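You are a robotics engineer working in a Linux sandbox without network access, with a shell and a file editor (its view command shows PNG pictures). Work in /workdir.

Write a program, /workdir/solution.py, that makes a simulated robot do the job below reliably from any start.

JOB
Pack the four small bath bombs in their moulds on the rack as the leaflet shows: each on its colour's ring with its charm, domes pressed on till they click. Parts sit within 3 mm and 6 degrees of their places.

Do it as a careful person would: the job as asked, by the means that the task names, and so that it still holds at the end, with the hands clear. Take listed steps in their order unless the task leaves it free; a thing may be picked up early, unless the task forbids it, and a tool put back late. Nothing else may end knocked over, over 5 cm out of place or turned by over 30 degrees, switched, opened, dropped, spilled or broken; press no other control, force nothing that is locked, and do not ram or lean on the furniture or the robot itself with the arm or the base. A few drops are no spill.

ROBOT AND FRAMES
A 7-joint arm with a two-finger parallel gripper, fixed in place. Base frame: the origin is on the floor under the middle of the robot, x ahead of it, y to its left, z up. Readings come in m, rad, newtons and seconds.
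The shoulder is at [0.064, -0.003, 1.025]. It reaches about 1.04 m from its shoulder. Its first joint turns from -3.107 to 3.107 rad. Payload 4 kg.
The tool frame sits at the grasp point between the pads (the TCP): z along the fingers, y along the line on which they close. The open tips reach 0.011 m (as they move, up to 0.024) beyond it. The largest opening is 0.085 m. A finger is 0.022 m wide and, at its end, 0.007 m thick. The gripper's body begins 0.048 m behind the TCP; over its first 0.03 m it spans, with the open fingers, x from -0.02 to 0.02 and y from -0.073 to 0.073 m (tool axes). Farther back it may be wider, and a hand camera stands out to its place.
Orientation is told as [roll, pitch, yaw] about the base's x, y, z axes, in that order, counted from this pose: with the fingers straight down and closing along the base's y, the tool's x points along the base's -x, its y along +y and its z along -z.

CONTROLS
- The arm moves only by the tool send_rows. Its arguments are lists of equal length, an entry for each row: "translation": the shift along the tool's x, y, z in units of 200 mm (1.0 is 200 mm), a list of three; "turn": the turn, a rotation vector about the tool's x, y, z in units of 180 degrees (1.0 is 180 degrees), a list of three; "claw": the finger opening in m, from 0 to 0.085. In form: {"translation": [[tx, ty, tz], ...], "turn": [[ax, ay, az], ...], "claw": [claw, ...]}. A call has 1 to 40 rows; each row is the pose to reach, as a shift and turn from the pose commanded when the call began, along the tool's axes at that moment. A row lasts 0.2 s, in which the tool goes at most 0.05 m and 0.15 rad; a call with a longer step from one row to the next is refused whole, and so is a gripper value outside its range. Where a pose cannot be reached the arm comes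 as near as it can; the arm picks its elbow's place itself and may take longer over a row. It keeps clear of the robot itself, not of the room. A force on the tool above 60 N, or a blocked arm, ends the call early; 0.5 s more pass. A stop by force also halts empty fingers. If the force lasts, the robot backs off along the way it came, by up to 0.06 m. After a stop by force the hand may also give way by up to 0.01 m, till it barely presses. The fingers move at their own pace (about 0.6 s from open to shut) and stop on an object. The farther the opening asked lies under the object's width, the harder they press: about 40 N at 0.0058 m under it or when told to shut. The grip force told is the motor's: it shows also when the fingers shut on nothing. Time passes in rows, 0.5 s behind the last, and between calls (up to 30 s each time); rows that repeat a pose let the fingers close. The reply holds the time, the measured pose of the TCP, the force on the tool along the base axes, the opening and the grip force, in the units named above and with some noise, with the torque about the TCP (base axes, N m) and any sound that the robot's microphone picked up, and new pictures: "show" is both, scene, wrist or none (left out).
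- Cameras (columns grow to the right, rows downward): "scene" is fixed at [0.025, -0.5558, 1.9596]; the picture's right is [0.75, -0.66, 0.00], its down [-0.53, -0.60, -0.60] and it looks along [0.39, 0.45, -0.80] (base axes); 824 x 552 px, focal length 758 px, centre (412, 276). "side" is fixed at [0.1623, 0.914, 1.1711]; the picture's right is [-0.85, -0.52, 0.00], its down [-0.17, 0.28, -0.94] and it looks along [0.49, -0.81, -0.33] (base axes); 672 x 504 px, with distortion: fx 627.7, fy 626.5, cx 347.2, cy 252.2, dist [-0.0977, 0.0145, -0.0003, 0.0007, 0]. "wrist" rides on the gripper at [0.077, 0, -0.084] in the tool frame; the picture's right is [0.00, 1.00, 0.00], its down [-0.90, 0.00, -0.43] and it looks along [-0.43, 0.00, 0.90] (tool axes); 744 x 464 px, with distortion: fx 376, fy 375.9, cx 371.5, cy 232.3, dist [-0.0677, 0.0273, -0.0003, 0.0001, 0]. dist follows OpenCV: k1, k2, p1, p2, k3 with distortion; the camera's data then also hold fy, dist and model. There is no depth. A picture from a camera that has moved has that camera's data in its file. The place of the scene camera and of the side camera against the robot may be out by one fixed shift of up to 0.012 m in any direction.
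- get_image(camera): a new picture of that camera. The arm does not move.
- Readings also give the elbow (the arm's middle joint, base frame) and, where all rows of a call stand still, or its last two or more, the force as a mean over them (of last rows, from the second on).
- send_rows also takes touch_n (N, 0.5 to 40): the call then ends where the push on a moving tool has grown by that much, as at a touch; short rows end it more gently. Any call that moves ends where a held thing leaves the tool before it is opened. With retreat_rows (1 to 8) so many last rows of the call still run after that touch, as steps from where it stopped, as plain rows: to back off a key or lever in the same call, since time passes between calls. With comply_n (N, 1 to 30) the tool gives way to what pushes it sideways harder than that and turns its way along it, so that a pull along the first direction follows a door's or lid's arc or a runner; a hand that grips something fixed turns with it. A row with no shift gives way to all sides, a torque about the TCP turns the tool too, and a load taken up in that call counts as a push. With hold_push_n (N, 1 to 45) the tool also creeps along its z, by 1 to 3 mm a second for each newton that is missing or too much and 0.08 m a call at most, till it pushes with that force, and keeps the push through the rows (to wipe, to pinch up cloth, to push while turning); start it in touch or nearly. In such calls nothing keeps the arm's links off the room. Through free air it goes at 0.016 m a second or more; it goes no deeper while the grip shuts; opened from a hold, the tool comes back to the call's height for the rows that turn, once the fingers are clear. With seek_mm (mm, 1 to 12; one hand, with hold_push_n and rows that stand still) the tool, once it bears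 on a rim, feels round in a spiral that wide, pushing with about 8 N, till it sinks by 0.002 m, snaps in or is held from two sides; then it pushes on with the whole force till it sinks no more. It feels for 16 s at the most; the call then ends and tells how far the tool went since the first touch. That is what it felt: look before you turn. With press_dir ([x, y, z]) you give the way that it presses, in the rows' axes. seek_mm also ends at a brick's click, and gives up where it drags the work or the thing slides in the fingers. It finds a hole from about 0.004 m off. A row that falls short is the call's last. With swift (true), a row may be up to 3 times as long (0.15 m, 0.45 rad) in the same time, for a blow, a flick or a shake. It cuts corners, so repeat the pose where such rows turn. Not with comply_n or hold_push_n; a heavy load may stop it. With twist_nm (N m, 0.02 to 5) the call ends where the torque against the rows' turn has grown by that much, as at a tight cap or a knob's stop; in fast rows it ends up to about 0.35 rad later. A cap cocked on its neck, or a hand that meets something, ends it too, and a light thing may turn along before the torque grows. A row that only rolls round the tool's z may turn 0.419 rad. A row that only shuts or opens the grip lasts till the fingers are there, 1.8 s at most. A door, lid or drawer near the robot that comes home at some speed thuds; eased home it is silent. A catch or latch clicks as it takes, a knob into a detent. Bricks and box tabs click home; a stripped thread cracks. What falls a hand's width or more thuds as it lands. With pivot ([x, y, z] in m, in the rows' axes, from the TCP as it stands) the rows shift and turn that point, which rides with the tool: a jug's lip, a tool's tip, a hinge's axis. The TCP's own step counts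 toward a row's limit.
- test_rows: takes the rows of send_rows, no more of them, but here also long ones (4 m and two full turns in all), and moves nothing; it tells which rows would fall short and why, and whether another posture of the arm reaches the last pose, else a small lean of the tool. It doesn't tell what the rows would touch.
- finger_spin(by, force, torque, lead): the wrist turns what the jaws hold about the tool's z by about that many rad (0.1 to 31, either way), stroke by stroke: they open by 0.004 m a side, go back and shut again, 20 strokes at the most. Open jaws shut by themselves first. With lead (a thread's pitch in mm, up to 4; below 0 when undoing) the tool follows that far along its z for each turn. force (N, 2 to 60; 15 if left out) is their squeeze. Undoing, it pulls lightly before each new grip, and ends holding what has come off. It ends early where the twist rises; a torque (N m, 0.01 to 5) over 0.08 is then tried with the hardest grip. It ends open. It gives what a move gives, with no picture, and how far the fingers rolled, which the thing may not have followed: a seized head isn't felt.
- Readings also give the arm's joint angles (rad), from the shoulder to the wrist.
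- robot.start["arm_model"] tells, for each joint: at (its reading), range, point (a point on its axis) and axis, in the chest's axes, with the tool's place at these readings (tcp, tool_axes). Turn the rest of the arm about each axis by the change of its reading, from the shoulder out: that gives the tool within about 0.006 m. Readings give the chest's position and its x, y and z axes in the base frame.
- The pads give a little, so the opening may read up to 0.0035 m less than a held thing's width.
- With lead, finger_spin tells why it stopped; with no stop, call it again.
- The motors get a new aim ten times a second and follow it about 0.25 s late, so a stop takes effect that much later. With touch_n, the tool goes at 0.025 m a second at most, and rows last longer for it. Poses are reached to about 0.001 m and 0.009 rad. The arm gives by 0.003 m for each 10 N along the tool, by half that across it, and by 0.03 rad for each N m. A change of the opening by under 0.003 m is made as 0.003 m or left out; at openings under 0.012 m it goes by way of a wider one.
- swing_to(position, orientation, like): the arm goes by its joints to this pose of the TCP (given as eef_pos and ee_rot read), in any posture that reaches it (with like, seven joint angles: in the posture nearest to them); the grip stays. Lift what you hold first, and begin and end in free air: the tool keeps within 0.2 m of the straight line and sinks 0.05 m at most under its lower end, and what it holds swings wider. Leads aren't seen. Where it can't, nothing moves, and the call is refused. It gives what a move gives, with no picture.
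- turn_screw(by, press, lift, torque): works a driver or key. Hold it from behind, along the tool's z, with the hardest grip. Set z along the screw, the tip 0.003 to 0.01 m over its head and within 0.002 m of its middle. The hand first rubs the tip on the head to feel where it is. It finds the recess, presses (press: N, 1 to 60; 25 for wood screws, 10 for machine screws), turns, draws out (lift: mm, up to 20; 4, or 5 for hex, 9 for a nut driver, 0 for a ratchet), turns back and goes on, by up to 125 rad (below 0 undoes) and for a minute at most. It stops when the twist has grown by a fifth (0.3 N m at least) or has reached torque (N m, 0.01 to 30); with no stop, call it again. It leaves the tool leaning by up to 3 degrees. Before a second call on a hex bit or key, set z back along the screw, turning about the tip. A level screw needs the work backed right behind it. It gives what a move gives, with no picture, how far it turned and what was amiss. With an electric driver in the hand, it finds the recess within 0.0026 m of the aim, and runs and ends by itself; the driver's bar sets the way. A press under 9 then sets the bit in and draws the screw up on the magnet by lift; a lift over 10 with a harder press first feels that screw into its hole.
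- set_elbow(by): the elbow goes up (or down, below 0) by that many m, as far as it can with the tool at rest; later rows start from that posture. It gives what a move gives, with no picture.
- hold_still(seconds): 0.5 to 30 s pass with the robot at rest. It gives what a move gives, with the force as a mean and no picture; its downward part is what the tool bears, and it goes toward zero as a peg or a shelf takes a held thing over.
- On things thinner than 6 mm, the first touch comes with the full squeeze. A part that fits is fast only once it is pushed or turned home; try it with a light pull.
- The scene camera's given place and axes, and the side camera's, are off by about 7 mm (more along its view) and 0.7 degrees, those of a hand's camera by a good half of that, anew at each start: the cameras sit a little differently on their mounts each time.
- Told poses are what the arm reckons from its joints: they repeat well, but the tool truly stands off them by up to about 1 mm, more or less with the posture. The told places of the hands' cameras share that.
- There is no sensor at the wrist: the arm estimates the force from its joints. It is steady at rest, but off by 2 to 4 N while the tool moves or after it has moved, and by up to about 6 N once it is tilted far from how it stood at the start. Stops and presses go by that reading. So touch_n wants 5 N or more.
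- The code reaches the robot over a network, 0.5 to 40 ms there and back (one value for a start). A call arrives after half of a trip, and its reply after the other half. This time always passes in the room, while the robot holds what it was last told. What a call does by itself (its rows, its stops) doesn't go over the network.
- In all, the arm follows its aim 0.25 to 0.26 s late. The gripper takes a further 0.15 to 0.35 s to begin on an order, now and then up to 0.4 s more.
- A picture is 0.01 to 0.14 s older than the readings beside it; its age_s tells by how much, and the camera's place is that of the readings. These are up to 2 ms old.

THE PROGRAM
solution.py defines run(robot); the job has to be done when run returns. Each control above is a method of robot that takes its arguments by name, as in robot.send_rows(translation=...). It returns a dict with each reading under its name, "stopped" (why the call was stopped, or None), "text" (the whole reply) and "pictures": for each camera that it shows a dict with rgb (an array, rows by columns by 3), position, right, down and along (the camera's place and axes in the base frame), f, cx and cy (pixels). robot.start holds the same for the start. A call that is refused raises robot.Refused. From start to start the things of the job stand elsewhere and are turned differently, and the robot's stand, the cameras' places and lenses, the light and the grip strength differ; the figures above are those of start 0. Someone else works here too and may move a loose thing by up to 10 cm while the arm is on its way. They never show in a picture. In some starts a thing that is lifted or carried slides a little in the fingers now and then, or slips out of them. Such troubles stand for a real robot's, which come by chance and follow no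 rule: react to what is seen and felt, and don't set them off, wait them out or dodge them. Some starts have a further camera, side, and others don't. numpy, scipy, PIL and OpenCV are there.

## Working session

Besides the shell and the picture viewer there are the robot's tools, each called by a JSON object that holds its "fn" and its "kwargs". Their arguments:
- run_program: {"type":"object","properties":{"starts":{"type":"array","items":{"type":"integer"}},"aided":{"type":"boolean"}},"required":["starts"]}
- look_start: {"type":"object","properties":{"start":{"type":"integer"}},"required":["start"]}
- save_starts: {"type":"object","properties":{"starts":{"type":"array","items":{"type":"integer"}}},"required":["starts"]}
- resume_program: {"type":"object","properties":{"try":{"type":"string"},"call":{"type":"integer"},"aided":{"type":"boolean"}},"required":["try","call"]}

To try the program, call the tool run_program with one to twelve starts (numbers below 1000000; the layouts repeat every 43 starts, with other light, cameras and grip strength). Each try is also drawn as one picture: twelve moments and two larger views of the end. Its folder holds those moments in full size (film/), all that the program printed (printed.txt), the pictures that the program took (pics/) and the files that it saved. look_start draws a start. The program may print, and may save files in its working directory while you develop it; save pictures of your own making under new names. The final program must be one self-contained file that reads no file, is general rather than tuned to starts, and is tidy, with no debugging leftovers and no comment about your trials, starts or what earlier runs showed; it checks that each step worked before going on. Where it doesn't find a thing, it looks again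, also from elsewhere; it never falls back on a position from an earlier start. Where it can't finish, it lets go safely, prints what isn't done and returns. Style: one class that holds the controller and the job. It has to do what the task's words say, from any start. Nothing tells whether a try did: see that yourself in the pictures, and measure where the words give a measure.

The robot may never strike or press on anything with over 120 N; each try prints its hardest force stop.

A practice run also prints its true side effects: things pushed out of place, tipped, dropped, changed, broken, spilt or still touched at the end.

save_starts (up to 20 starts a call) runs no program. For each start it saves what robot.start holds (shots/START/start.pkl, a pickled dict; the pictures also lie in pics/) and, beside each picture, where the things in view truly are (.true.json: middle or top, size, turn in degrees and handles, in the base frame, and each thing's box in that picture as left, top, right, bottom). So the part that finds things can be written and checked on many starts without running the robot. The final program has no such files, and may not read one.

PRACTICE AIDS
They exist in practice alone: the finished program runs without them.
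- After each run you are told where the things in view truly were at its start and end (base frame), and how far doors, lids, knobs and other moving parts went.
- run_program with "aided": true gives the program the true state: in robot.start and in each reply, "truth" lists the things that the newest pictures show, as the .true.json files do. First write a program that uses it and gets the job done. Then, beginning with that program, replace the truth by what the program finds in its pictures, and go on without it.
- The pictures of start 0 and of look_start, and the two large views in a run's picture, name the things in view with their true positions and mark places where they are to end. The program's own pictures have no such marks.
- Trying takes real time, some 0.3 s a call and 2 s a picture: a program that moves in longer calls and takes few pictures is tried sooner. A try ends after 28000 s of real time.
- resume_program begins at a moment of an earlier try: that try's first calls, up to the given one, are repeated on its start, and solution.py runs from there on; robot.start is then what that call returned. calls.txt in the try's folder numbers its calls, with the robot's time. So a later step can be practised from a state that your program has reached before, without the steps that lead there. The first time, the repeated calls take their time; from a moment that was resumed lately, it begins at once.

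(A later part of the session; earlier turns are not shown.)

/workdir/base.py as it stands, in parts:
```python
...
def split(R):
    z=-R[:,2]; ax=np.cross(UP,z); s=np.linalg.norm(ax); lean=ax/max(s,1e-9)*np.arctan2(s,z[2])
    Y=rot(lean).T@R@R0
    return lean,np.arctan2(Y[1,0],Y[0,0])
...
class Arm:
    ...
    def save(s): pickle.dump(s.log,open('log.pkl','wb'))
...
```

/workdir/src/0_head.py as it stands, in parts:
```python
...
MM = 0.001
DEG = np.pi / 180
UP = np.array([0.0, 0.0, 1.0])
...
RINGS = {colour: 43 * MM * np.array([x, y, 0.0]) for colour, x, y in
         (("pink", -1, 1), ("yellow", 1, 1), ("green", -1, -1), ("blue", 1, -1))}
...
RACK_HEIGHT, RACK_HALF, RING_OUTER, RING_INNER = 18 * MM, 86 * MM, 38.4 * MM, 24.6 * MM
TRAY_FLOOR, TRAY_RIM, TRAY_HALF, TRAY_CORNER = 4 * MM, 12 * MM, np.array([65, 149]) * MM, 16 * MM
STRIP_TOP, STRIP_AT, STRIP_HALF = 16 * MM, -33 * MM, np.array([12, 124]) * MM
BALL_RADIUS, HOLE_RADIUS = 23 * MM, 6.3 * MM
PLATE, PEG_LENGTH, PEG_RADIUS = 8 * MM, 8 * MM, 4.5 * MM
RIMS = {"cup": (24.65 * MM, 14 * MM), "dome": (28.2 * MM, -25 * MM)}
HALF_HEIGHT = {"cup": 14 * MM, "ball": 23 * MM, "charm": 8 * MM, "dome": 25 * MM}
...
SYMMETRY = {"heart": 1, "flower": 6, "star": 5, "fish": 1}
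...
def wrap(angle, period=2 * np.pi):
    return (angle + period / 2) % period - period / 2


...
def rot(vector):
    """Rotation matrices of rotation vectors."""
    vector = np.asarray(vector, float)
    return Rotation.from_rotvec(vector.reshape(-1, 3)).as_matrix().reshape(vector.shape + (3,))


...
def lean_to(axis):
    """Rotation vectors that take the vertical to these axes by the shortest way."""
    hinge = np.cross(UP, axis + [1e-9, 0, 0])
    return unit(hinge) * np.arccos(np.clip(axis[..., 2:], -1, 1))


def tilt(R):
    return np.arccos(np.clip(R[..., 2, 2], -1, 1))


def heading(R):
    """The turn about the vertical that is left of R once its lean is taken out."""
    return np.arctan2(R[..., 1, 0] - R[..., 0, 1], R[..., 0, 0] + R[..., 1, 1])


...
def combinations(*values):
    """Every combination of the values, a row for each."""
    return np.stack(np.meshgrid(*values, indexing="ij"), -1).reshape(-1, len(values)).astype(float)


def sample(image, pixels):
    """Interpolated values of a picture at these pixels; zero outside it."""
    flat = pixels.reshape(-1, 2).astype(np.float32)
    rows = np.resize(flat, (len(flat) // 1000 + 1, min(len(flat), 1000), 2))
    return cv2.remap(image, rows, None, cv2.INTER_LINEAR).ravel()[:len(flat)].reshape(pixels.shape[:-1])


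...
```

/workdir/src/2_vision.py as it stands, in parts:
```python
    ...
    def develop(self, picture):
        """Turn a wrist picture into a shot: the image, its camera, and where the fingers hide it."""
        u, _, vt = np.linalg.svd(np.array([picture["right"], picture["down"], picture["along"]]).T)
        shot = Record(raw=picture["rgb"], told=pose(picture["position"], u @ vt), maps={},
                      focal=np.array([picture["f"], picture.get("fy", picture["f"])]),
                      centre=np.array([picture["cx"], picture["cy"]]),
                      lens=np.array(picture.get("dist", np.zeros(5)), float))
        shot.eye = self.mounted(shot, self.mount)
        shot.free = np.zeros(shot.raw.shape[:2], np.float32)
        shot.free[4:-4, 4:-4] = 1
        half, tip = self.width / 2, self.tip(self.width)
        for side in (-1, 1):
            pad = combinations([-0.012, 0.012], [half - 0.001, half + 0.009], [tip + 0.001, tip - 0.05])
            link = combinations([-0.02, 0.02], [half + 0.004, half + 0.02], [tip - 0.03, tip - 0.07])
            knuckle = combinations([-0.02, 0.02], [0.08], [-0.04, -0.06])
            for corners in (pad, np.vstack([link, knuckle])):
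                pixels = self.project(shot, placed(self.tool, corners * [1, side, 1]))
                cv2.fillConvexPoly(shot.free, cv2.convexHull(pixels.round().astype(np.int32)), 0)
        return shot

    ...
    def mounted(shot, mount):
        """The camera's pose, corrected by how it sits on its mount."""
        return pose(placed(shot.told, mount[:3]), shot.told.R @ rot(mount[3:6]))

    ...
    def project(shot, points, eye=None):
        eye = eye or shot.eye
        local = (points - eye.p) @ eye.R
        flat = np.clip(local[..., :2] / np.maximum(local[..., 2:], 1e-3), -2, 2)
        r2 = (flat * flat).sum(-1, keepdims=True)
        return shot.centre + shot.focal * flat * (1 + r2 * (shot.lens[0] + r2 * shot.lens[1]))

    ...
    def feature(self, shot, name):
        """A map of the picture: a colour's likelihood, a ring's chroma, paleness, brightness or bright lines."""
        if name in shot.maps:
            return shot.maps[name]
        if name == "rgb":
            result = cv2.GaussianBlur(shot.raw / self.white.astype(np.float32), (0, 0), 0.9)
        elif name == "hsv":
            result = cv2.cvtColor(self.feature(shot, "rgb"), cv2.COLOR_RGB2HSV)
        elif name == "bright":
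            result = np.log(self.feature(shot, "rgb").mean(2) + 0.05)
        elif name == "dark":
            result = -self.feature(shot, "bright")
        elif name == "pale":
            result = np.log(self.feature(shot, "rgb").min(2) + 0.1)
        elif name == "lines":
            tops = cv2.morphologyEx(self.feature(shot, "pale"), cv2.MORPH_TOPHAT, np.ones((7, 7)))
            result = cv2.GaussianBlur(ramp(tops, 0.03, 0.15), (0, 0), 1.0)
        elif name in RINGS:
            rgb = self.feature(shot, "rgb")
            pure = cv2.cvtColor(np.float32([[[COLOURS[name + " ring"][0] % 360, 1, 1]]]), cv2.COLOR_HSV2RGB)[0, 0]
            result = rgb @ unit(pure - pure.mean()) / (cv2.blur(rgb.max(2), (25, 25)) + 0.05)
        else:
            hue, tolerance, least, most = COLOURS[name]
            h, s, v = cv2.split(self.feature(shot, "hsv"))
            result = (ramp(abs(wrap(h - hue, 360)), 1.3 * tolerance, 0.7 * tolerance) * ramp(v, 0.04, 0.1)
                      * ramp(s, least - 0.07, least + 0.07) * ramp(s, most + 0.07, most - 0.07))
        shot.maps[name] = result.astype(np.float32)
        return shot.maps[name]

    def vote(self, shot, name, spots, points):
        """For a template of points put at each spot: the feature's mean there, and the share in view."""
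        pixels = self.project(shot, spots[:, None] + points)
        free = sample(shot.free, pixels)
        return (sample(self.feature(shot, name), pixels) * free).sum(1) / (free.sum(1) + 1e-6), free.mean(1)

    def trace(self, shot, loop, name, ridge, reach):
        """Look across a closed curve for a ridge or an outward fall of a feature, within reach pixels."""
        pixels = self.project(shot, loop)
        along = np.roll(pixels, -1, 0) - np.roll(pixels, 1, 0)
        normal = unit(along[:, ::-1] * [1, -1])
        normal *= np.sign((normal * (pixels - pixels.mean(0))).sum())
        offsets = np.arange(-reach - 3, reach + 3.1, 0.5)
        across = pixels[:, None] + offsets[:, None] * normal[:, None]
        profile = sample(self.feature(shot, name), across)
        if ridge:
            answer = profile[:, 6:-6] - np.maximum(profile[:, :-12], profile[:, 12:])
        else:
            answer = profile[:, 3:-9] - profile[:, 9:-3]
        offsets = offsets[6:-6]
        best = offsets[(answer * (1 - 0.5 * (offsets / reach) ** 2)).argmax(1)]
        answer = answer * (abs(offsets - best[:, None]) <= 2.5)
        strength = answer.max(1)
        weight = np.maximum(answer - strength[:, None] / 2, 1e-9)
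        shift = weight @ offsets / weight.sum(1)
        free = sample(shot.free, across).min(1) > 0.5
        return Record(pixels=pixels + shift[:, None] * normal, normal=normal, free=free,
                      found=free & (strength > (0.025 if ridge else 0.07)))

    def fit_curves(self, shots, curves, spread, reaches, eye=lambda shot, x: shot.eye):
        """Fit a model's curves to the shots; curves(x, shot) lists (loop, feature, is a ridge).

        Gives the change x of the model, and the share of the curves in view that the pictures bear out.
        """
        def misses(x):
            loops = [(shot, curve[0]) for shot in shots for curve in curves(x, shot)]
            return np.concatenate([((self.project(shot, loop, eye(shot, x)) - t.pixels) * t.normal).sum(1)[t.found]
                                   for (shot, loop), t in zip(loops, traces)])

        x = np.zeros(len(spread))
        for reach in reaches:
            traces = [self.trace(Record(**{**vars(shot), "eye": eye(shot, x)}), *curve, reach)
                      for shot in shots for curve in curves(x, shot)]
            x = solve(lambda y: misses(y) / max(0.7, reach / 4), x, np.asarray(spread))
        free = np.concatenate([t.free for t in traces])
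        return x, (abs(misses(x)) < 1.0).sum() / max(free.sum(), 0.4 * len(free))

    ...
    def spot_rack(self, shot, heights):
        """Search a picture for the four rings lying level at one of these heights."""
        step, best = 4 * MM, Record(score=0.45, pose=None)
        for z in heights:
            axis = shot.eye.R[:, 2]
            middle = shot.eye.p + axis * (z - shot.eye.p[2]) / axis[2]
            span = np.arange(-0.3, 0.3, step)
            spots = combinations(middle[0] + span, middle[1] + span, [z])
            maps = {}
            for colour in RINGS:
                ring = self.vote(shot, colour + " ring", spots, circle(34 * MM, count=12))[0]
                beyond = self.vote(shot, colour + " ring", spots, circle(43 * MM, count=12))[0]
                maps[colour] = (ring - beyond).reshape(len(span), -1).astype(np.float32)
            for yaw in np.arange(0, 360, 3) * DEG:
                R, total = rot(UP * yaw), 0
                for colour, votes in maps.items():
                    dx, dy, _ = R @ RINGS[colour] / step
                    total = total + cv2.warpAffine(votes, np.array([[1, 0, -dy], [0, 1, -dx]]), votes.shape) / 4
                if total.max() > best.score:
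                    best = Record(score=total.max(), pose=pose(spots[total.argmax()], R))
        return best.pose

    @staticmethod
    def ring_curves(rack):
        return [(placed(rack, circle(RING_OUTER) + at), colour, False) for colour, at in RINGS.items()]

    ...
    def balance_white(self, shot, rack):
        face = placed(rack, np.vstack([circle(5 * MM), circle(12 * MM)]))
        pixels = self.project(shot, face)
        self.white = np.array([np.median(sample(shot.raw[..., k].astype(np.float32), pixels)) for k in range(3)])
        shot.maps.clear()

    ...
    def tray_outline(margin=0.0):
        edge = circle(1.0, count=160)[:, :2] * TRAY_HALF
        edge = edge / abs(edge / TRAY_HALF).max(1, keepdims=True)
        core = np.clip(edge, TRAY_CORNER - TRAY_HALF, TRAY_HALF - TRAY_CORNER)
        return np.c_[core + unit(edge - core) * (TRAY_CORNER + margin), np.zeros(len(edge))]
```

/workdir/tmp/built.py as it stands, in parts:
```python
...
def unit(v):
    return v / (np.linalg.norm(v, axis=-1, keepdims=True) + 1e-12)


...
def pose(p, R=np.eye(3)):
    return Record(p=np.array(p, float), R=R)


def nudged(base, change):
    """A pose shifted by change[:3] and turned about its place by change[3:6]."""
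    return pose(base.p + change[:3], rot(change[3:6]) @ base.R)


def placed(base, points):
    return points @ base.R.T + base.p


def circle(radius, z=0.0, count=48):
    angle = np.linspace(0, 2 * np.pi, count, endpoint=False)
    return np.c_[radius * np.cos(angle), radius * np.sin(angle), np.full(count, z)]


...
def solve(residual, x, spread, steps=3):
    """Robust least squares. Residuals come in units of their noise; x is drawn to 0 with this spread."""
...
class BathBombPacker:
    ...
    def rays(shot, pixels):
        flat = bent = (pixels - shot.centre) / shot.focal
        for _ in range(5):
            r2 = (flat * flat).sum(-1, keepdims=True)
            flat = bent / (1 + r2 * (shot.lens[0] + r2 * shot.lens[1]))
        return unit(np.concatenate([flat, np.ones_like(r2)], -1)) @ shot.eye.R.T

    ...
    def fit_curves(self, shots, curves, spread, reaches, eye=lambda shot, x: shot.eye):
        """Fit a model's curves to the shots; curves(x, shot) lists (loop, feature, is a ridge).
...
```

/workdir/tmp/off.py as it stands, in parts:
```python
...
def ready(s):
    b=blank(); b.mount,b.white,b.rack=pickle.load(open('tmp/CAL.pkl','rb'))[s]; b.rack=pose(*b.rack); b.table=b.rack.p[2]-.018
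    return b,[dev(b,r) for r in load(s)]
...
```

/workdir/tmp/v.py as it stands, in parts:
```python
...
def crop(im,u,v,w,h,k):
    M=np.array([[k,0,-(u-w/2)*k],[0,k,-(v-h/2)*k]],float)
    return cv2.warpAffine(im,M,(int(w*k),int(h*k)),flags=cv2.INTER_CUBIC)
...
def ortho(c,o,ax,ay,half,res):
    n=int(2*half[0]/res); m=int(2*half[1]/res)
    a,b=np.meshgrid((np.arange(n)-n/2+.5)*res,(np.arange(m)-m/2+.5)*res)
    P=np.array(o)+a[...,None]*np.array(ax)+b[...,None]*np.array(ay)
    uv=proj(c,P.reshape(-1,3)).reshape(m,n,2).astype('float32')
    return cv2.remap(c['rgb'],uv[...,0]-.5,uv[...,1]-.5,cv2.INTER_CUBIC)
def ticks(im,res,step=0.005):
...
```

View /workdir/tmp/a.png

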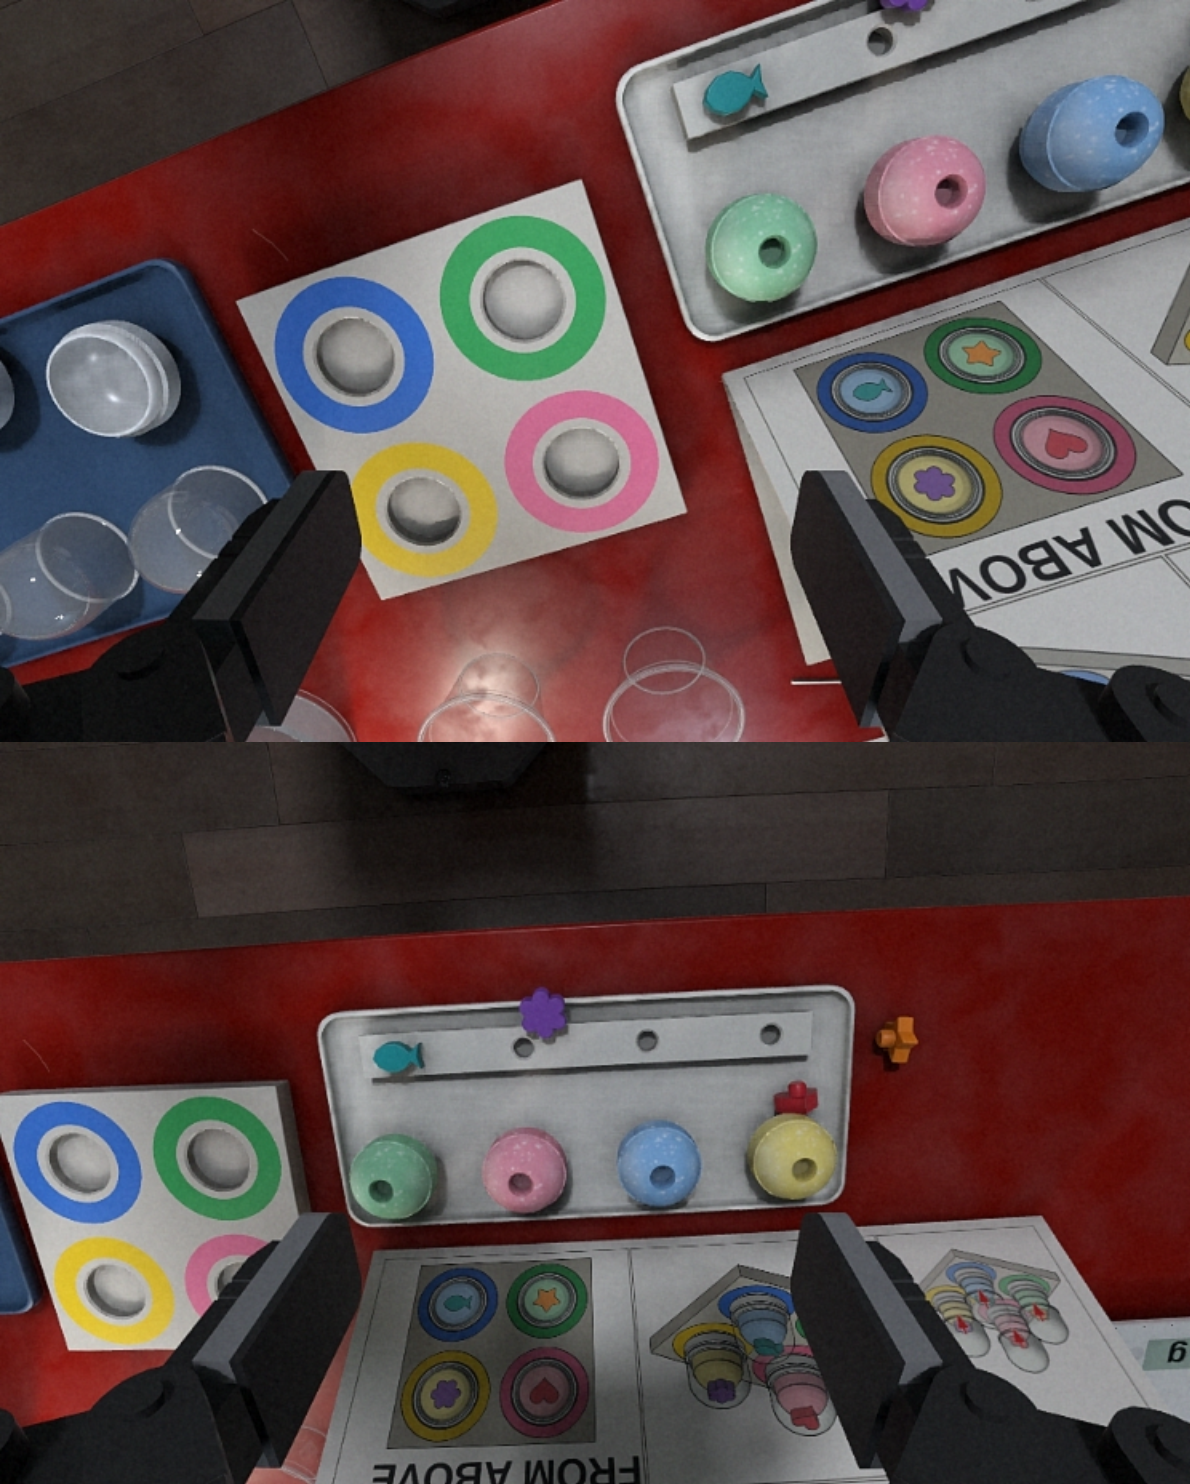

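```bash
cd /workdir && cat > tmp/t3.py <<'EOF'
from tmp.off import *
np.set_printoptions(suppress=True,linewidth=200,precision=4)
b,S=ready(18)
def tri(a,c):
    A=0;y=0
    for sh,uv in ((S[4],a),(S[9],(c[0],c[1]-742))):
        d=b.rays(sh,(np.array(uv,float)+.5)/1.6-.5); M=np.eye(3)-np.outer(d,d); A=A+M; y=y+M@sh.eye.p
    return np.linalg.solve(A,y)
P={'blue':tri((872,392),(457,1303)),'green':tri((983,355),(547,1298)),'yellow':tri((935,485),(443,1393)),'pink':tri((1062,445),(543,1391))}
print(P,tri((722,375),(372,1250)))
o=np.mean(list(P.values()),0); ex=unit(P['blue']+P['yellow']-P['green']-P['pink']); ey=unit(P['pink']+P['yellow']-P['green']-P['blue']); ez=unit(np.cross(ex,ey)); ey=np.cross(ez,ex)
g=pose(o,np.array([ex,ey,ez]).T); print(o,g.R,{k:(v-o)@g.R for k,v in P.items()})
k=np.linalg.norm(P['blue']-P['green'])/.086
x,sup=b.fit_curves([S[0],S[4],S[9],S[10],S[12]],lambda x,_:[(placed(nudged(g,x),(circle(RING_OUTER)+at)*(k+x[6])),c,False) for c,at in RINGS.items()],[.01]*3+[.1]*3+[.1],(5,3,2))
g=nudged(g,x); print(g.p,g.R,k+x[6],sup,np.degrees(np.arcsin(g.R[2,2])))
def onplane(sh,uv):
    d=b.rays(sh,np.array(uv,float)); t=(g.p-sh.eye.p)@g.R[:,2]/(d@g.R[:,2]); P=sh.eye.p+t*d; return P,(P-g.p)@g.R
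print(onplane(S[9],(372/1.6,508/1.6)),onplane(S[9],(1043/1.6,475/1.6)),onplane(S[4],(722/1.6,375/1.6)))
im=[ortho(dict(rgb=sh.raw,position=sh.eye.p,right=sh.eye.R[:,0],down=sh.eye.R[:,1],along=sh.eye.R[:,2],f=sh.focal[0],cx=sh.centre[0],cy=sh.centre[1],dist=sh.lens),g.p+g.R@[-.13,.08,0],g.R[:,0],-g.R[:,1],(.26,.2),.0008) for sh in (S[0],S[10])]
save('tmp/a.png',np.hstack([ticks(i,.0008,.02) for i in im]))
EOF
python -m tmp.t3
```

```text
{'blue': array([0.6889, 0.129 , 0.7789]), 'green': array([0.6888, 0.1813, 0.7784]), 'yellow': array([0.7137, 0.1284, 0.8244]), 'pink': array([0.7151, 0.1804, 0.8236])} [0.6697 0.0705 0.7462]
[0.7016 0.1548 0.8013] [[-0.012   0.4914 -0.8708]
 [-0.9999  0.0046  0.0163]
 [ 0.012   0.8709  0.4913]] {'blue': array([ 0.0256, -0.0259, -0.0004]), 'green': array([-0.0266, -0.0261,  0.0004]), 'yellow': array([0.0265, 0.0259, 0.0004]), 'pink': array([-0.0255,  0.0261, -0.0004])}
[0.7015 0.1549 0.8004] [[ 0.0019  0.5007 -0.8656]
 [-1.     -0.001  -0.0028]
 [-0.0023  0.8656  0.5007]] 0.5996148442042053 1.0 30.04349988108645
(array([0.6699, 0.0702, 0.7453]), array([ 0.0847, -0.0635, -0.    ])) (array([0.6702, 0.4909, 0.7483]), array([-0.3359, -0.0611, -0.    ])) (array([0.6704, 0.0708, 0.7461]), array([ 0.0841, -0.0625, -0.    ]))
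```

View /workdir/tmp/a.png

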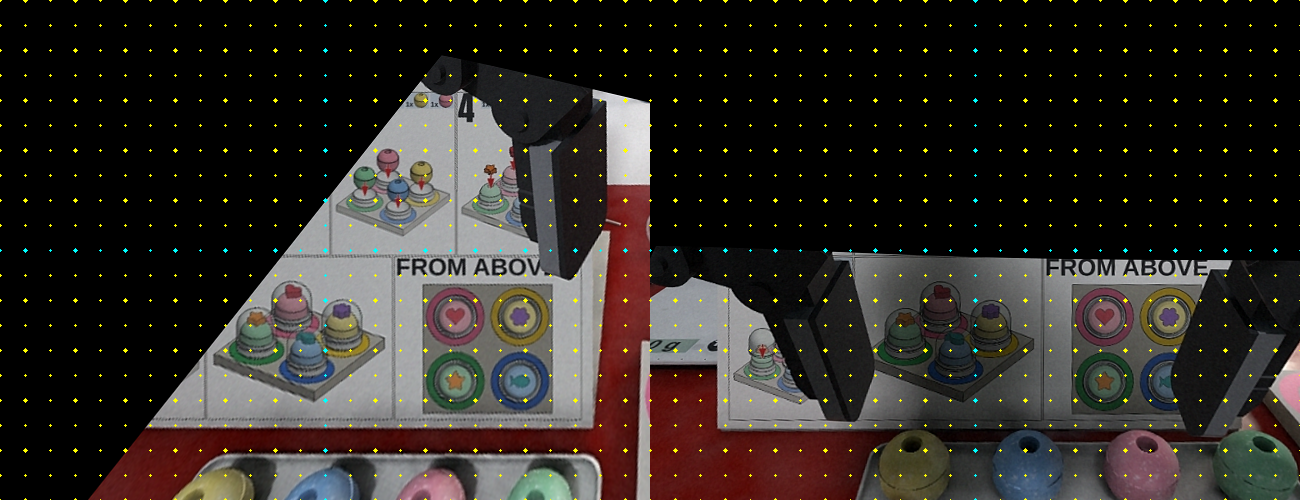

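```bash
cd /workdir && python - <<'EOF'
import re
h=open('src/0_head.py').read()
h=h.replace('''TRAY_FLOOR, TRAY_RIM, TRAY_HALF, TRAY_CORNER = 4 * MM, 12 * MM, np.array([65, 149]) * MM, 16 * MM
STRIP_TOP, STRIP_AT, STRIP_HALF = 16 * MM, -33 * MM, np.array([12, 124]) * MM
BALL_RADIUS, HOLE_RADIUS = 23 * MM, 6.3 * MM
''','''TRAY_FLOOR, TRAY_RIM, TRAY_HALF, TRAY_CORNER = 4 * MM, 10 * MM, np.array([66, 150.5]) * MM, 16 * MM
STRIP_TOP, STRIP_AT, STRIP_HALF = 16 * MM, -40 * MM, np.array([12, 124]) * MM
PANEL_HEIGHT, PANEL_SCALE, LEAFLET_LEAN = 60 * MM, 0.6, 30 * DEG
LEAFLET_MIDDLE, LEAFLET_HALF = np.array([-126, 90]) * MM, np.array([212, 158]) * MM
BALL_RADIUS, HOLE_RADIUS = 23.2 * MM, 6 * MM
''').replace('"cup": (24.65 * MM, 14 * MM), "dome": (28.2 * MM, -25 * MM)','"cup": (24.5 * MM, 13.4 * MM), "dome": (28 * MM, -23.3 * MM)')
h=h.replace('''    return cv2.remap(image, rows, None, cv2.INTER_LINEAR).ravel()[:len(flat)].reshape(pixels.shape[:-1])
''','''    values = cv2.remap(image, rows, None, cv2.INTER_LINEAR).reshape((-1,) + image.shape[2:])
    return values[:len(flat)].reshape(pixels.shape[:-1] + image.shape[2:])


def corner_gap(side, end):
    """Signed distance to a prism, from the signed distances to its side and to its end."""
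    return np.hypot(np.maximum(side, 0), np.maximum(end, 0)) + np.minimum(np.maximum(side, end), 0)
''')
open('src/0_head.py','w').write(h)
v=open('src/2_vision.py').read()
a=v.index('    def trace('); b=v.index('    def fit_curves(')
v=v[:a]+'''    def trace(self, shot, loop, name, mark, reach):
        """Look across a closed curve, within reach pixels, for a feature's ridge, outward fall or any edge."""
        pixels = self.project(shot, loop)
        along = np.roll(pixels, -1, 0) - np.roll(pixels, 1, 0)
        normal = unit(along[:, ::-1] * [1, -1])
        normal *= np.sign((normal * (pixels - pixels.mean(0))).sum())
        offsets = np.arange(-reach - 3, reach + 3.1, 0.5)
        across = pixels[:, None] + offsets[:, None] * normal[:, None]
        profile = sample(self.feature(shot, name), across)
        if mark == "ridge":
            answer = 2.5 * (profile[:, 6:-6] - np.maximum(profile[:, :-12], profile[:, 12:]))
        elif mark == "fall":
            answer = profile[:, 3:-9] - profile[:, 9:-3]
        else:
            answer = np.linalg.norm(profile[:, 3:-9] - profile[:, 9:-3], axis=2)
        offsets = offsets[6:-6]
        best = offsets[(answer * (1 - 0.5 * (offsets / reach) ** 2)).argmax(1)]
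        answer = answer * (abs(offsets - best[:, None]) <= 2.5)
        strength = answer.max(1)
        weight = np.maximum(answer - strength[:, None] / 2, 1e-9)
        shift = weight @ offsets / weight.sum(1)
        free = sample(shot.free, across).min(1) > 0.5
        return Record(pixels=pixels + shift[:, None] * normal, normal=normal, free=free,
                      found=free & (strength > 0.07))

'''+v[b:]
v=v.replace('lists (loop, feature, is a ridge)','lists (loop, feature, mark)')
v=v.replace('''    def ring_curves(rack):
        return [(placed(rack, circle(RING_OUTER) + at), colour, False) for colour, at in RINGS.items()]''','''    def ring_curves(rack, scale=1.0):
        return [(placed(rack, (circle(RING_OUTER) + at) * scale), colour, "fall") for colour, at in RINGS.items()]''')
v=v.replace('''        elif name == "bright":
            result = np.log(self.feature(shot, "rgb").mean(2) + 0.05)
        elif name == "dark":
            result = -self.feature(shot, "bright")
''','''        elif name == "contrast":
            result = np.log(self.feature(shot, "rgb") + 0.1)
        elif name == "dark":
            result = -self.feature(shot, "contrast").mean(2)
''').replace('result = np.log(self.feature(shot, "rgb").min(2) + 0.1)','result = self.feature(shot, "contrast").min(2)')
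v=v.replace('''        self.white = np.array([np.median(sample(shot.raw[..., k].astype(np.float32), pixels)) for k in range(3)])
''','''        self.white = np.median(sample(shot.raw, pixels), 0)
''').replace('''        face = placed(rack, np.vstack([circle(5 * MM), circle(12 * MM)]))
        pixels = self.project(shot, face)
''','''        pixels = self.project(shot, placed(rack, np.vstack([circle(5 * MM), circle(12 * MM)])))
''')
v+='''    def fit_tray(self, shot, guess):
        x, support = self.fit_curves(
            [shot], lambda x, _: [(placed(nudged(guess, x), self.tray_outline()), "pale", "fall")],
            [0.01, 0.01, 1e-5, 1e-5, 1e-5, 0.1], (10, 5, 3))
        return nudged(guess, x) if support > 0.4 else None

    def spot_tray(self, shot):
        """Search a picture for the white tray that holds the balls and charms."""
        spots = self.floor_spots(shot.middle, 0.2, 8 * MM, [self.table + TRAY_RIM])
        inner, outer = self.tray_outline(-7 * MM)[::5], self.tray_outline(7 * MM)[::5]
        best = Record(score=0.5, pose=None)
        for yaw in np.arange(-30, 31, 3) * DEG:
            R = rot(UP * yaw)
            inside, share = self.vote(shot, "pale", spots, inner @ R.T)
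            score = (inside - self.vote(shot, "pale", spots, outer @ R.T)[0]) * np.minimum(share / 0.8, 1)
            if score.max() > best.score:
                best = Record(score=score.max(), pose=pose(spots[score.argmax()], R))
        return best.pose and self.fit_tray(shot, best.pose)

    def spot_leaflet(self, shot):
        """Search a picture for the leaflet's panel of four rings; its z axis points out of the face."""
        R = rot(UP * -90 * DEG) @ rot([90 * DEG - LEAFLET_LEAN, 0, 0])
        spots = self.floor_spots(shot.middle, 0.35, 4 * MM, [self.table + PANEL_HEIGHT])
        score = 0
        for colour, at in RINGS.items():
            points = (circle(34 * MM, count=10) + at) * PANEL_SCALE @ R.T
            score = score + np.prod(self.vote(shot, colour + " ring", spots, points), 0) ** 0.5 / 4
        guess = pose(spots[score.argmax()], R)
        x, support = self.fit_curves([shot], lambda x, _: self.ring_curves(nudged(guess, x), PANEL_SCALE),
                                     [0.02, 0.02, 1e-5, 1e-5, 1e-5, 0.2], (6, 4, 3))
        return nudged(guess, x) if score.max() > 0.55 and support > 0.6 else None

    def behind_leaflet(self, shot, spots):
        if self.leaflet is None:
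            return np.zeros(len(spots), bool)
        eye, local = (shot.eye.p - self.leaflet.p) @ self.leaflet.R, (spots - self.leaflet.p) @ self.leaflet.R
        on_face = eye + (local - eye) * eye[2] / (eye[2] - local[:, 2:])
        return (local[:, 2] < 0) & (abs(on_face[:, :2] - LEAFLET_MIDDLE) < LEAFLET_HALF).all(1)

    @staticmethod
    def floor_spots(middle, radius, step, heights):
        span = np.arange(-radius, radius, step)
        spots = combinations(span, span, heights)
        return spots[np.hypot(spots[:, 0], spots[:, 1]) < radius] + middle * [1, 1, 0]

'''
v=v.replace('''        shot.eye = self.mounted(shot, self.mount)
        shot.free =''','''        shot.eye = self.mounted(shot, self.mount)
        along = shot.eye.R[:, 2]
        shot.middle = shot.eye.p + along * (self.table - shot.eye.p[2]) / min(along[2], -0.3)
        shot.free =''')
v=v.replace('''            axis = shot.eye.R[:, 2]
            middle = shot.eye.p + axis * (z - shot.eye.p[2]) / axis[2]
            span = np.arange(-0.3, 0.3, step)
            spots = combinations(middle[0] + span, middle[1] + span, [z])
''','''            span = np.arange(-0.3, 0.3, step)
            spots = combinations(shot.middle[0] + span, shot.middle[1] + span, [z])
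''')
open('src/2_vision.py','w').write(v)
EOF
cat > src/3_parts.py <<'EOF'
    # ------------------------------------------------------------------ the parts in pictures

    @staticmethod
    def kind(name):
        return "charm" if name in SYMMETRY else name.split()[-1]

    def spot_parts(self, name, shots, middle, radius):
        """Places within radius of middle where the shots show a part of this name, the likeliest first."""
        kind = self.kind(name)
        if kind in RIMS:
            feature, step, least, heights = "lines", 2.5 * MM, 0.3, HALF_HEIGHT[kind] + np.array([0, TRAY_FLOOR])
            inner = circle(*RIMS[kind], 20)
            outer = inner[::2] * [0.8, 0.8, 1]
        elif kind == "ball":
            feature, step, least, heights = name, 5 * MM, 0.55, np.array([25, 42, 65]) * MM
            inner, outer = np.vstack([circle(8 * MM, 0, 6), circle(18 * MM, 0, 10)]), circle(36 * MM, 0, 12)
        else:
            feature, step, least, heights = name, 4 * MM, 0.4, np.array([8, 20, 35, 50, 66]) * MM
            inner, outer = circle(4 * MM, 3 * MM, 8), circle(22 * MM, 0, 10)
        spots = self.floor_spots(middle, radius, step, self.table + heights)
        total, views = 0, 0
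        for shot in shots:
            inside, share = self.vote(shot, feature, spots, inner)
            seen = (share > 0.7) & ~self.behind_leaflet(shot, spots)
            total, views = total + seen * (inside - 0.6 * self.vote(shot, feature, spots, outer)[0]), views + seen
        score = total / np.maximum(views, 1) * (1 - 0.25 / np.maximum(views, 1)) - 0.5 * (spots[:, 2] - self.table)
        places = []
        while score.max() > least and len(places) < 6:
            places.append(spots[score.argmax()])
            score[np.linalg.norm((spots - places[-1])[:, :2], axis=1) < 45 * MM] = 0
        return places

    def fit_part(self, name, shots, guess, spread, search=False):
        """The part's pose near a guess, or None if the shots don't show it there.

        spread says how far off the guess may be, in place and turn; with search, any turn is tried.
        """
        kind = self.kind(name)
        if kind in RIMS:
            return self.fit_rim(kind, shots, guess, spread)
        if kind == "ball":
            return self.fit_ball(name, shots, guess, spread)
        return self.fit_charm(name, shots, guess, spread, search)

    def fit_rim(self, kind, shots, guess, spread):
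        """Cups and domes show as the bright line of their rim."""
        x, support = self.fit_curves(
            shots, lambda x, _: [(placed(nudged(guess, x), circle(*RIMS[kind], 72)), "pale", "ridge")],
            spread, (7, 4, 3, 2))
        return Record(**vars(nudged(guess, x)), support=support) if support > 0.55 else None

    @staticmethod
    def ball_outline(shot, centre):
        towards = shot.eye.p - centre
        sine = BALL_RADIUS / np.linalg.norm(towards)
        return centre + circle(np.sqrt(1 - sine ** 2), sine) * BALL_RADIUS @ rot(lean_to(unit(towards))).T

    def fit_ball(self, name, shots, guess, spread):
        """A ball's place comes from its outline, its axis from its hole; a hole not seen is taken to face away."""
        centre = guess.p
        for feature, mark, reaches in ((name, "fall", (12, 6)), ("contrast", "edge", (4, 3, 2))):
            outline = self.ball_outline
            x, support = self.fit_curves(shots, lambda x, shot: [(outline(shot, centre + x), feature, mark)],
                                         spread[:3], reaches)
            centre = centre + x
        fill = [self.vote(shot, name, centre[None], 0.75 * (self.ball_outline(shot, centre) - centre))
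                for shot in shots]
        if support < 0.5 or sum(mean * share for mean, share in fill) < 0.6 * sum(share for _, share in fill):
            return None
        axes = self.directions(2500)
        turns = rot(lean_to(axes))
        total, views = 0, 0
        for shot in shots:
            inner, outer = (self.project(shot, centre + circle(radius, z, 16) @ np.swapaxes(turns, 1, 2))
                            for radius, z in ((HOLE_RADIUS - MM, 23 * MM), (HOLE_RADIUS + 1.3 * MM, 22.6 * MM)))
            dark = self.feature(shot, "dark")
            step = np.clip(sample(dark, inner) - sample(dark, outer), -0.1, 0.15).mean(1)
            facing = (unit(shot.eye.p - centre - 23 * MM * axes) * axes).sum(1)
            seen = (facing > 0.4) & (sample(shot.free, outer).min(1) > 0.5)
            total, views = total + seen * step, views + seen
        score = total / np.maximum(views, 1)
        ball = pose(centre, turns[score.argmax()])
        x, hole = self.fit_curves(
            [shot for shot in shots if unit(shot.eye.p - placed(ball, 23 * MM * UP)) @ ball.R[:, 2] > 0.3] or shots,
            lambda x, _: [(placed(nudged(ball, x), circle(HOLE_RADIUS, 23 * MM, 32)), "dark", "fall")],
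            [1e-5] * 3 + [0.1] * 3, (3, 2))
        if score.max() < 0.06 or hole < 0.5:
            away = -unit(sum(unit(shot.eye.p - centre) for shot in shots))
            return Record(p=centre, R=rot(lean_to(away)), support=0.0)
        return Record(**vars(nudged(ball, x)), support=min(support, hole))

    @staticmethod
    def directions(count):
        """Unit vectors spread evenly over the sphere."""
        z = 1 - 2 * np.arange(count) / (count - 1)
        angle = np.arange(count) * np.pi * (3 - np.sqrt(5))
        return np.c_[np.sqrt(1 - z * z) * np.cos(angle), np.sqrt(1 - z * z) * np.sin(angle), z]

    @staticmethod
    def charm_outline(name):
        t = np.linspace(0, 2 * np.pi, 72, endpoint=False)
        if name == "heart":
            y = 13 * np.cos(t) - 5 * np.cos(2 * t) - 2 * np.cos(3 * t) - np.cos(4 * t)
            return np.c_[12.4 * np.sin(t) ** 3, 0.775 * y + 1] * MM
        if name == "flower":
            off = wrap(t, np.pi / 3)
            radius = 8.5 * np.cos(off) + np.sqrt(4.3 ** 2 - (8.5 * np.sin(off)) ** 2)
            return np.c_[np.cos(t), np.sin(t)] * radius[:, None] * MM
        if name == "star":
            return circle(1.0, count=10)[:, 1::-1] * np.tile([13.2, 7.7], 5)[:, None] * MM
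        side = np.array([(9.8, 4.3), (5, 7.6), (-0.8, 7.6), (-5.2, 5), (-8.3, 2.5), (-13, 7)])
        return np.vstack([(12.3, 0), side, (-11.7, 0), side[::-1] * [1, -1]]) * MM

    def charm_model(self, name):
        """A charm is a plate on a peg: the plate's outline, a map of the distance to it, and its outer points."""
        if name not in self.models:
            outline = self.charm_outline(name)
            plate = np.zeros((501, 501), np.uint8)
            cv2.fillPoly(plate, [(outline * 1e4 + 250).round().astype(np.int32)], 1)
            inside, outside = (cv2.distanceTransform(m, cv2.DIST_L2, cv2.DIST_MASK_PRECISE) for m in (plate, 1 - plate))
            hull = cv2.convexHull(outline.astype(np.float32))[:, 0]
            corners = np.vstack([np.c_[hull, np.full(len(hull), z)] for z in (0, PLATE)]
                                + [circle(PEG_RADIUS, -PEG_LENGTH, 12)])
            self.models[name] = Record(hull=hull, corners=corners, nearness=0.03 + (inside - outside) * 1e-4)
        return self.models[name]

    def charm_gap(self, name, charm, points):
        """Signed distance of points from a charm."""
        local = (points - charm.p) @ charm.R
        side = 0.03 - sample(self.charm_model(name).nearness, local[..., :2] * 1e4 + 250)
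        plate = corner_gap(side, abs(local[..., 2] - PLATE / 2) - PLATE / 2)
        peg = corner_gap(np.hypot(local[..., 0], local[..., 1]) - PEG_RADIUS, abs(local[..., 2]) - PEG_LENGTH)
        return np.minimum(plate, peg)

    def silhouette(self, shot, name, near):
        """Rays through the outline of the charm-coloured patch at a place, and which of them are its own edge."""
        mask = (self.feature(shot, name) * shot.free > 0.5).astype(np.uint8)
        mask = cv2.morphologyEx(mask, cv2.MORPH_OPEN, cv2.getStructuringElement(cv2.MORPH_ELLIPSE, (3, 3)))
        centre = self.project(shot, near)
        size = 13 * MM * shot.focal[0] / np.linalg.norm(shot.eye.p - near)
        patches = [c for c in cv2.findContours(mask, cv2.RETR_EXTERNAL, cv2.CHAIN_APPROX_NONE)[0]
                   if 0.4 < cv2.contourArea(c) / size ** 2 < 7 and cv2.pointPolygonTest(c, centre, True) > -size]
        if not patches:
            return None
        pixels = max(patches, key=cv2.contourArea)[:, 0].astype(float)
        pixels = (np.roll(pixels, 1, 0) + pixels + np.roll(pixels, -1, 0))[::len(pixels) // 70 + 1] / 3
        own = sample(cv2.erode(shot.free, np.ones((5, 5))), pixels) > 0.99
        return Record(shot=shot, pixels=pixels, own=own, rays=self.rays(shot, pixels[own]))

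    def charm_guesses(self, name, views, near):
        """The poses whose outer points best fill the planes that touch the silhouettes."""
        normals, offsets = [0.1 * UP], [0.1 * near[2]]
        for view in views:
            for out in circle(1.0, count=14)[:, :2]:
                k = (view.pixels @ out).argmax()
                if view.own[k]:
                    a, b = self.rays(view.shot, view.pixels[k] + np.array([[out[1], -out[0]], [-out[1], out[0]]]))
                    normals.append(unit(np.cross(a, b)))
                    offsets.append(normals[-1] @ view.shot.eye.p)
        normals = np.array(normals)
        spins = rot(np.arange(0, 360 / SYMMETRY[name], 12)[:, None] * DEG * UP)
        turns = (rot(lean_to(self.directions(200)))[:, None] @ spins).reshape(-1, 3, 3)
        corners = self.charm_model(name).corners.T.astype(np.float32)
        wanted = offsets - ((normals @ turns).astype(np.float32) @ corners).max(2)
        places = wanted @ np.linalg.pinv(normals).T
        misfit = abs(places @ normals.T - wanted).sum(1)
        guesses = []
        for _ in range(12):
            k = misfit.argmin()
            guesses.append(pose(places[k], turns[k]))
            misfit[(turns * turns[k]).sum((1, 2)) > 1 + 2 * np.cos(30 * DEG)] = np.inf
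        return guesses

    def match_charm(self, name, views, guess, spread):
        """Move a charm till the silhouettes' rays graze it. Gives the pose with its misfit."""
        rays = np.vstack([view.rays for view in views])
        eyes = np.vstack([np.broadcast_to(view.shot.eye.p, view.rays.shape) for view in views])
        x, spread = np.zeros(7), np.append(spread, 0.1 * MM)
        for noise in np.array([1.5, 1.5, 1, 0.7, 0.5, 0.4, 0.4, 0.4]) * MM:
            charm = nudged(guess, x)
            depths = ((charm.p - eyes) * rays).sum(1)[:, None] + np.arange(-16, 16.1, 0.8) * MM
            points = eyes[:, None] + depths[..., None] * rays[:, None]
            nearest = points[np.arange(len(rays)), self.charm_gap(name, charm, points).argmin(1)]
            x = solve(lambda y: (self.charm_gap(name, nudged(guess, y), nearest) - y[6]) / noise, x, spread, 1)
        charm = nudged(guess, x)
        misses = (self.charm_gap(name, charm, nearest) - x[6]) / (0.4 * MM)
        return Record(**vars(charm), misfit=np.log1p(misses ** 2).mean(), support=(abs(misses) < 2).mean())

    def fit_charm(self, name, shots, guess, spread, search):
        views = [self.silhouette(shot, name, guess.p) for shot in shots]
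        views = [view for view in views if view and view.own.sum() > 20]
        if not views:
            return None
        if not search:
            charm = self.match_charm(name, views, guess, spread)
            return charm if charm.support > 0.6 else None
        fits = [self.match_charm(name, views, start, [0.01] * 3 + [0.5] * 3)
                for start in self.charm_guesses(name, views, guess.p)]
        best = min(fits, key=lambda fit: fit.misfit)
        over = rot([0, np.pi, 0] if name != "fish" else [np.pi, 0, 0])
        fits.append(self.match_charm(name, views, pose(placed(best, PLATE * UP), best.R @ over), [0.01] * 3 + [0.5] * 3))
        for fit in fits:
            sunk = self.table - placed(fit, self.charm_model(name).corners)[:, 2].min()
            fit.misfit += max(sunk - 1.5 * MM, 0) / (10 * MM) + self.peg_doubt(fit, views)
        fits.sort(key=lambda fit: fit.misfit)
        rivals = [fit.misfit for fit in fits if self.turn_between(name, fit.R, fits[0].R) > 20 * DEG]
        fits[0].lead = min(rivals, default=np.inf) - fits[0].misfit
        return fits[0] if fits[0].support > 0.55 else None

    def peg_doubt(self, charm, views):
        """A peg that points at the camera hides in the silhouette, but its edge has to show on the plate."""
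        end = placed(charm, circle(PEG_RADIUS, -PEG_LENGTH, 24))
        shown = [self.trace(view.shot, end, "contrast", "edge", 1.5).found.mean() for view in views
                 if unit(charm.p - view.shot.eye.p) @ charm.R[:, 2] > 0.7]
        return 0.3 * (0.45 - np.mean(shown)) if shown else 0.0

    @staticmethod
    def turn_between(name, first, second):
        """The least turn that takes a part from one set of axes to the other, as far as one can tell them apart."""
        relative = first.T @ second
        if name not in SYMMETRY:
            return tilt(relative)
        return np.hypot(tilt(relative), wrap(heading(relative), 2 * np.pi / SYMMETRY[name]))

EOF
cat > tmp/t4.py <<'EOF'
from tmp.off import *
np.set_printoptions(suppress=True,linewidth=200,precision=1)
for s in ST:
    b,S=ready(s); t0=time.time()
    lf=[b.spot_leaflet(S[k]) for k in (0,4,9)]; b.leaflet=lf[0] or lf[1] or lf[2]; t1=time.time()
    tr=b.spot_tray(S[9]); t2=time.time()
    print(s,'leaf',[None if l is None else (l.p[:2]*1e3).round().tolist()+[round(np.degrees(np.arctan2(l.R[1,0],l.R[0,0])))] for l in lf],'tray',tr and (tr.p*1e3,round(heading(tr.R)/DEG,1)),round(t1-t0,1),round(t2-t1,1))
    def cmp(n,P,T):
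        T=np.array([t['centre'] for t in T if n in t['name'] or all(w in t['name'] for w in n.split())])
        return [int(np.linalg.norm((T-p)[:,:2],axis=1).min()*1e3) for p in P]
    o=''
    for n in ('cup','dome'):
        P=b.spot_parts(n,S[5:7],S[5].middle,.3); o+=f' {n}{cmp(n,P,S[0].truth+S[5].truth)}'
        o+=str([(lambda f: f and round(f.support,2))(b.fit_part(n,S[5:7],pose(p),[.005]*3+[.1]*3)) for p in P])
    t3=time.time()
    for n in [c+' ball' for c in RINGS]+list(SYMMETRY):
        P=b.spot_parts(n,S[9:11],S[9].middle,.3); o+=f' {n[:3]}{cmp(n,P,S[9].truth)}'
    print('   ',o.replace('np.float64',''),round(t3-t2,1),round(time.time()-t3,1))
EOF
python -m tmp.t4
```

```text
5 leaf [[650.0, 254.0, -90], [650.0, 254.0, -90], [650.0, 254.0, -90]] tray (array([517.4, 313.9, 750. ]), np.float64(-2.2)) 0.5 0.2
     cup[1, 1, 2, 71, 76, 76][(0.93), (0.97), (1.0), None, None, None] dome[86, 0, 1, 2, 82, 77][(1.0), (0.92), (0.94), (0.92), (0.77), None] pin[4] yel[6] gre[11] blu[3] hea[9, 259] flo[4] sta[1, 201, 191, 296] fis[8, 160] 1.1 1.6
13 leaf [[649.0, 104.0, -90], [649.0, 104.0, -90], [650.0, 104.0, -90]] tray (array([533.8, 159.3, 750. ]), np.float64(0.2)) 0.4 0.2
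     cup[0, 0, 3, 110, 75, 74][(1.0), (0.99), (1.0), None, (0.65), None] dome[1, 102, 3, 1, 77, 81][(0.94), (0.97), (0.93), (0.96), (0.83), None] pin[6] yel[6] gre[12] blu[9] hea[9] flo[4] sta[1, 190] fis[8, 125, 243] 1.1 1.7
18 leaf [[702.0, 155.0, -90], [702.0, 155.0, -90], [702.0, 155.0, -90]] tray (array([586.5, 211. , 750. ]), np.float64(0.0)) 0.5 0.2
     cup[0, 0, 1, 1, 72, 79][(1.0), (1.0), (1.0), (0.98), None, None] dome[1, 85, 2, 1, 83, 108][(0.94), (0.99), (0.96), (0.99), (0.85), None] pin[9] yel[5] gre[9] blu[2] hea[3] flo[7] sta[4, 241, 221] fis[6, 246, 135] 1.1 1.6
41 leaf [[751.0, 204.0, -90], [751.0, 204.0, -90], [752.0, 203.0, -90]] tray (array([636.4, 259.1, 750. ]), np.float64(0.0)) 0.4 0.2
     cup[0, 2, 1, 72, 3, 75][(1.0), (0.94), (1.0), None, (0.92), None] dome[1, 2, 2, 91, 83, 137][(0.97), (0.95), (0.97), (0.99), (0.76), (0.67)] pin[8] yel[3] gre[8] blu[1] hea[0] flo[6] sta[2, 186, 192] fis[4, 148, 44] 1.1 1.7
42 leaf [[650.0, 154.0, -90], [650.0, 155.0, -90], [650.0, 154.0, -90]] tray (array([534.3, 210.1, 750. ]), np.float64(-0.2)) 0.5 0.2
     cup[0, 0, 2, 2, 76, 100][(0.99), (1.0), (1.0), (0.92), None, None] dome[1, 1, 87, 2, 139, 84][(0.98), (0.98), (0.98), (0.95), (0.85), (0.79)] pin[6] yel[4] gre[12] blu[3] hea[5] flo[6] sta[6, 161, 189] fis[6, 245, 133] 1.2 1.9
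17 leaf [[649.0, 205.0, -90], [649.0, 205.0, -90], [650.0, 204.0, -90]] tray (array([533.9, 260.3, 750. ]), np.float64(0.1)) 0.5 0.2
     cup[2, 3, 1, 3, 75, 73][(1.0), (1.0), (0.97), (1.0), None, None] dome[0, 89, 1, 1, 85, 82][(0.92), (0.95), (0.94), (0.92), (0.95), None] pin[5] yel[8] gre[11] blu[5] hea[6] flo[2] sta[3, 111] fis[9, 246, 134] 1.3 1.8
29 leaf [[600.0, 103.0, -90], [600.0, 104.0, -90], [600.0, 103.0, -90]] tray (array([484.7, 159.5, 750. ]), np.float64(0.0)) 0.5 0.2
     cup[1, 1, 2, 2, 78, 77][(0.99), (1.0), (1.0), (1.0), None, None] dome[0, 91, 1, 1, 85, 82][(0.92), (0.99), (0.94), (0.96), (0.87), (0.81)] pin[10] yel[6] gre[12] blu[5] hea[4] flo[7] sta[1, 194, 126] fis[1, 158, 237] 1.2 1.8
39 leaf [[750.0, 104.0, -90], [750.0, 104.0, -90], [751.0, 104.0, -90]] tray (array([635.4, 160. , 750. ]), np.float64(0.0)) 0.5 0.2
     cup[0, 2, 3, 62, 93, 74][(1.0), (0.67), (1.0), None, None, None] dome[1, 1, 104, 1, 78, 78][(0.96), (0.98), (0.97), (0.97), (0.78), None] pin[7] yel[7] gre[2] blu[2] hea[3] flo[5] sta[2, 268, 215] fis[7, 259, 145, 44] 1.1 1.8
14 leaf [[635.0, 153.0, -90], [635.0, 153.0, -90], [635.0, 152.0, -91]] tray (array([514.2, 217.4, 750. ]), np.float64(-0.3)) 0.5 0.2
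     cup[0, 0, 0, 72, 3, 75][(1.0), (1.0), (1.0), None, (0.99), None] dome[1, 1, 103, 1, 83, 141][(0.97), (0.93), (0.98), (0.95), (0.85), (0.99)] pin[5] yel[2] gre[11] blu[6] hea[3] flo[4] sta[1, 169, 199] fis[4, 242, 129] 1.2 1.7
11 leaf [[600.0, 254.0, -90], [600.0, 254.0, -90], [600.0, 253.0, -90]] tray (array([476.1, 321.3, 750. ]), np.float64(0.9)) 0.5 0.2
     cup[1, 1, 2, 2, 75, 76][(1.0), (0.75), (1.0), (0.92), None, None] dome[88, 1, 1, 2, 138, 84][(0.99), (0.98), (0.96), (0.94), (1.0), (0.79)] pin[4] yel[4] gre[3] blu[5] hea[0] flo[4] sta[1, 218] fis[6, 276, 163] 1.1 1.7
```

```bash
cd /workdir && cat > tmp/t5.py <<'EOF'
from tmp.off import *
np.set_printoptions(suppress=True,linewidth=200,precision=1)
rows=[]; sel=[int(a) for a in sys.argv[1]]
for s in ST:
    b,S=ready(s); ims=[]; o=f'{s:2}'
    for k in range(12,24,3):
        n=S[k].tag; t=[t for t in S[k].truth if n in t['name']][0]; t0=time.time()
        V=[S[k+j] for j in sel]
        f=b.fit_part(n,V,pose(np.add(t['centre'],[.003,-.002,.004])),None,True)
        if f is None: o+=f' | {n} NONE'
        else:
            yaw=np.degrees(np.arctan2(f.R[1,0],f.R[0,0]))
            o+=f" | {n[:2]} {np.round((f.p-t['centre'])*1e3).astype(int)} t{tilt(f.R)/DEG:.0f}/{t['tilt']} y{wrap(yaw-t['yaw'],360/SYMMETRY[n]):.0f} m{f.misfit:.2f} l{f.lead:.2f}"
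        for sh in S[k:k+3]:
            u,v=b.project(sh,np.array(t['centre'])); im=crop(sh.raw,u,v,75,75,2); im=np.clip(im*(220/np.percentile(im,99)),0,255).astype('uint8'); org=(u-37.5,v-37.5)
            si=b.silhouette(sh,n,np.array(t['centre']))
            if si:
                for a in (si.pixels-org)*2: im[int(np.clip(a[1],0,149)),int(np.clip(a[0],0,149))]=(255,255,0)
            if f is not None:
                ol=b.charm_outline(n)
                for P in (np.c_[ol,0*ol[:,0]],np.c_[ol,0*ol[:,0]+PLATE],circle(PEG_RADIUS,-PEG_LENGTH)):
                    cv2.polylines(im,[((b.project(sh,placed(f,P))-org)*2*16).astype('int32')],True,(0,255,0),1,cv2.LINE_AA,4)
            ims.append(im)
    print(o,round(time.time()-t0,1)); rows.append(np.hstack(ims))
save('tmp/a.png',np.vstack(rows))
EOF
python -m tmp.t5 012
```

```text
 5 | heart NONE | flower NONE | star NONE | fish NONE 0.2
13 | heart NONE | flower NONE | star NONE | fish NONE 0.1
18 | heart NONE | flower NONE | star NONE | fish NONE 0.1
41 | heart NONE | flower NONE | star NONE | fish NONE 0.1
42 | heart NONE | flower NONE | star NONE | fish NONE 0.1
17 | heart NONE | flower NONE | star NONE | fish NONE 0.1
29 | heart NONE | flower NONE | star NONE | fish NONE 0.2
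39 | heart NONE | flower NONE | star NONE | fish NONE 0.1
14 | heart NONE | flower NONE | star NONE | fish NONE 0.1
11 | heart NONE | flower NONE | star NONE | fish NONE 0.1
```

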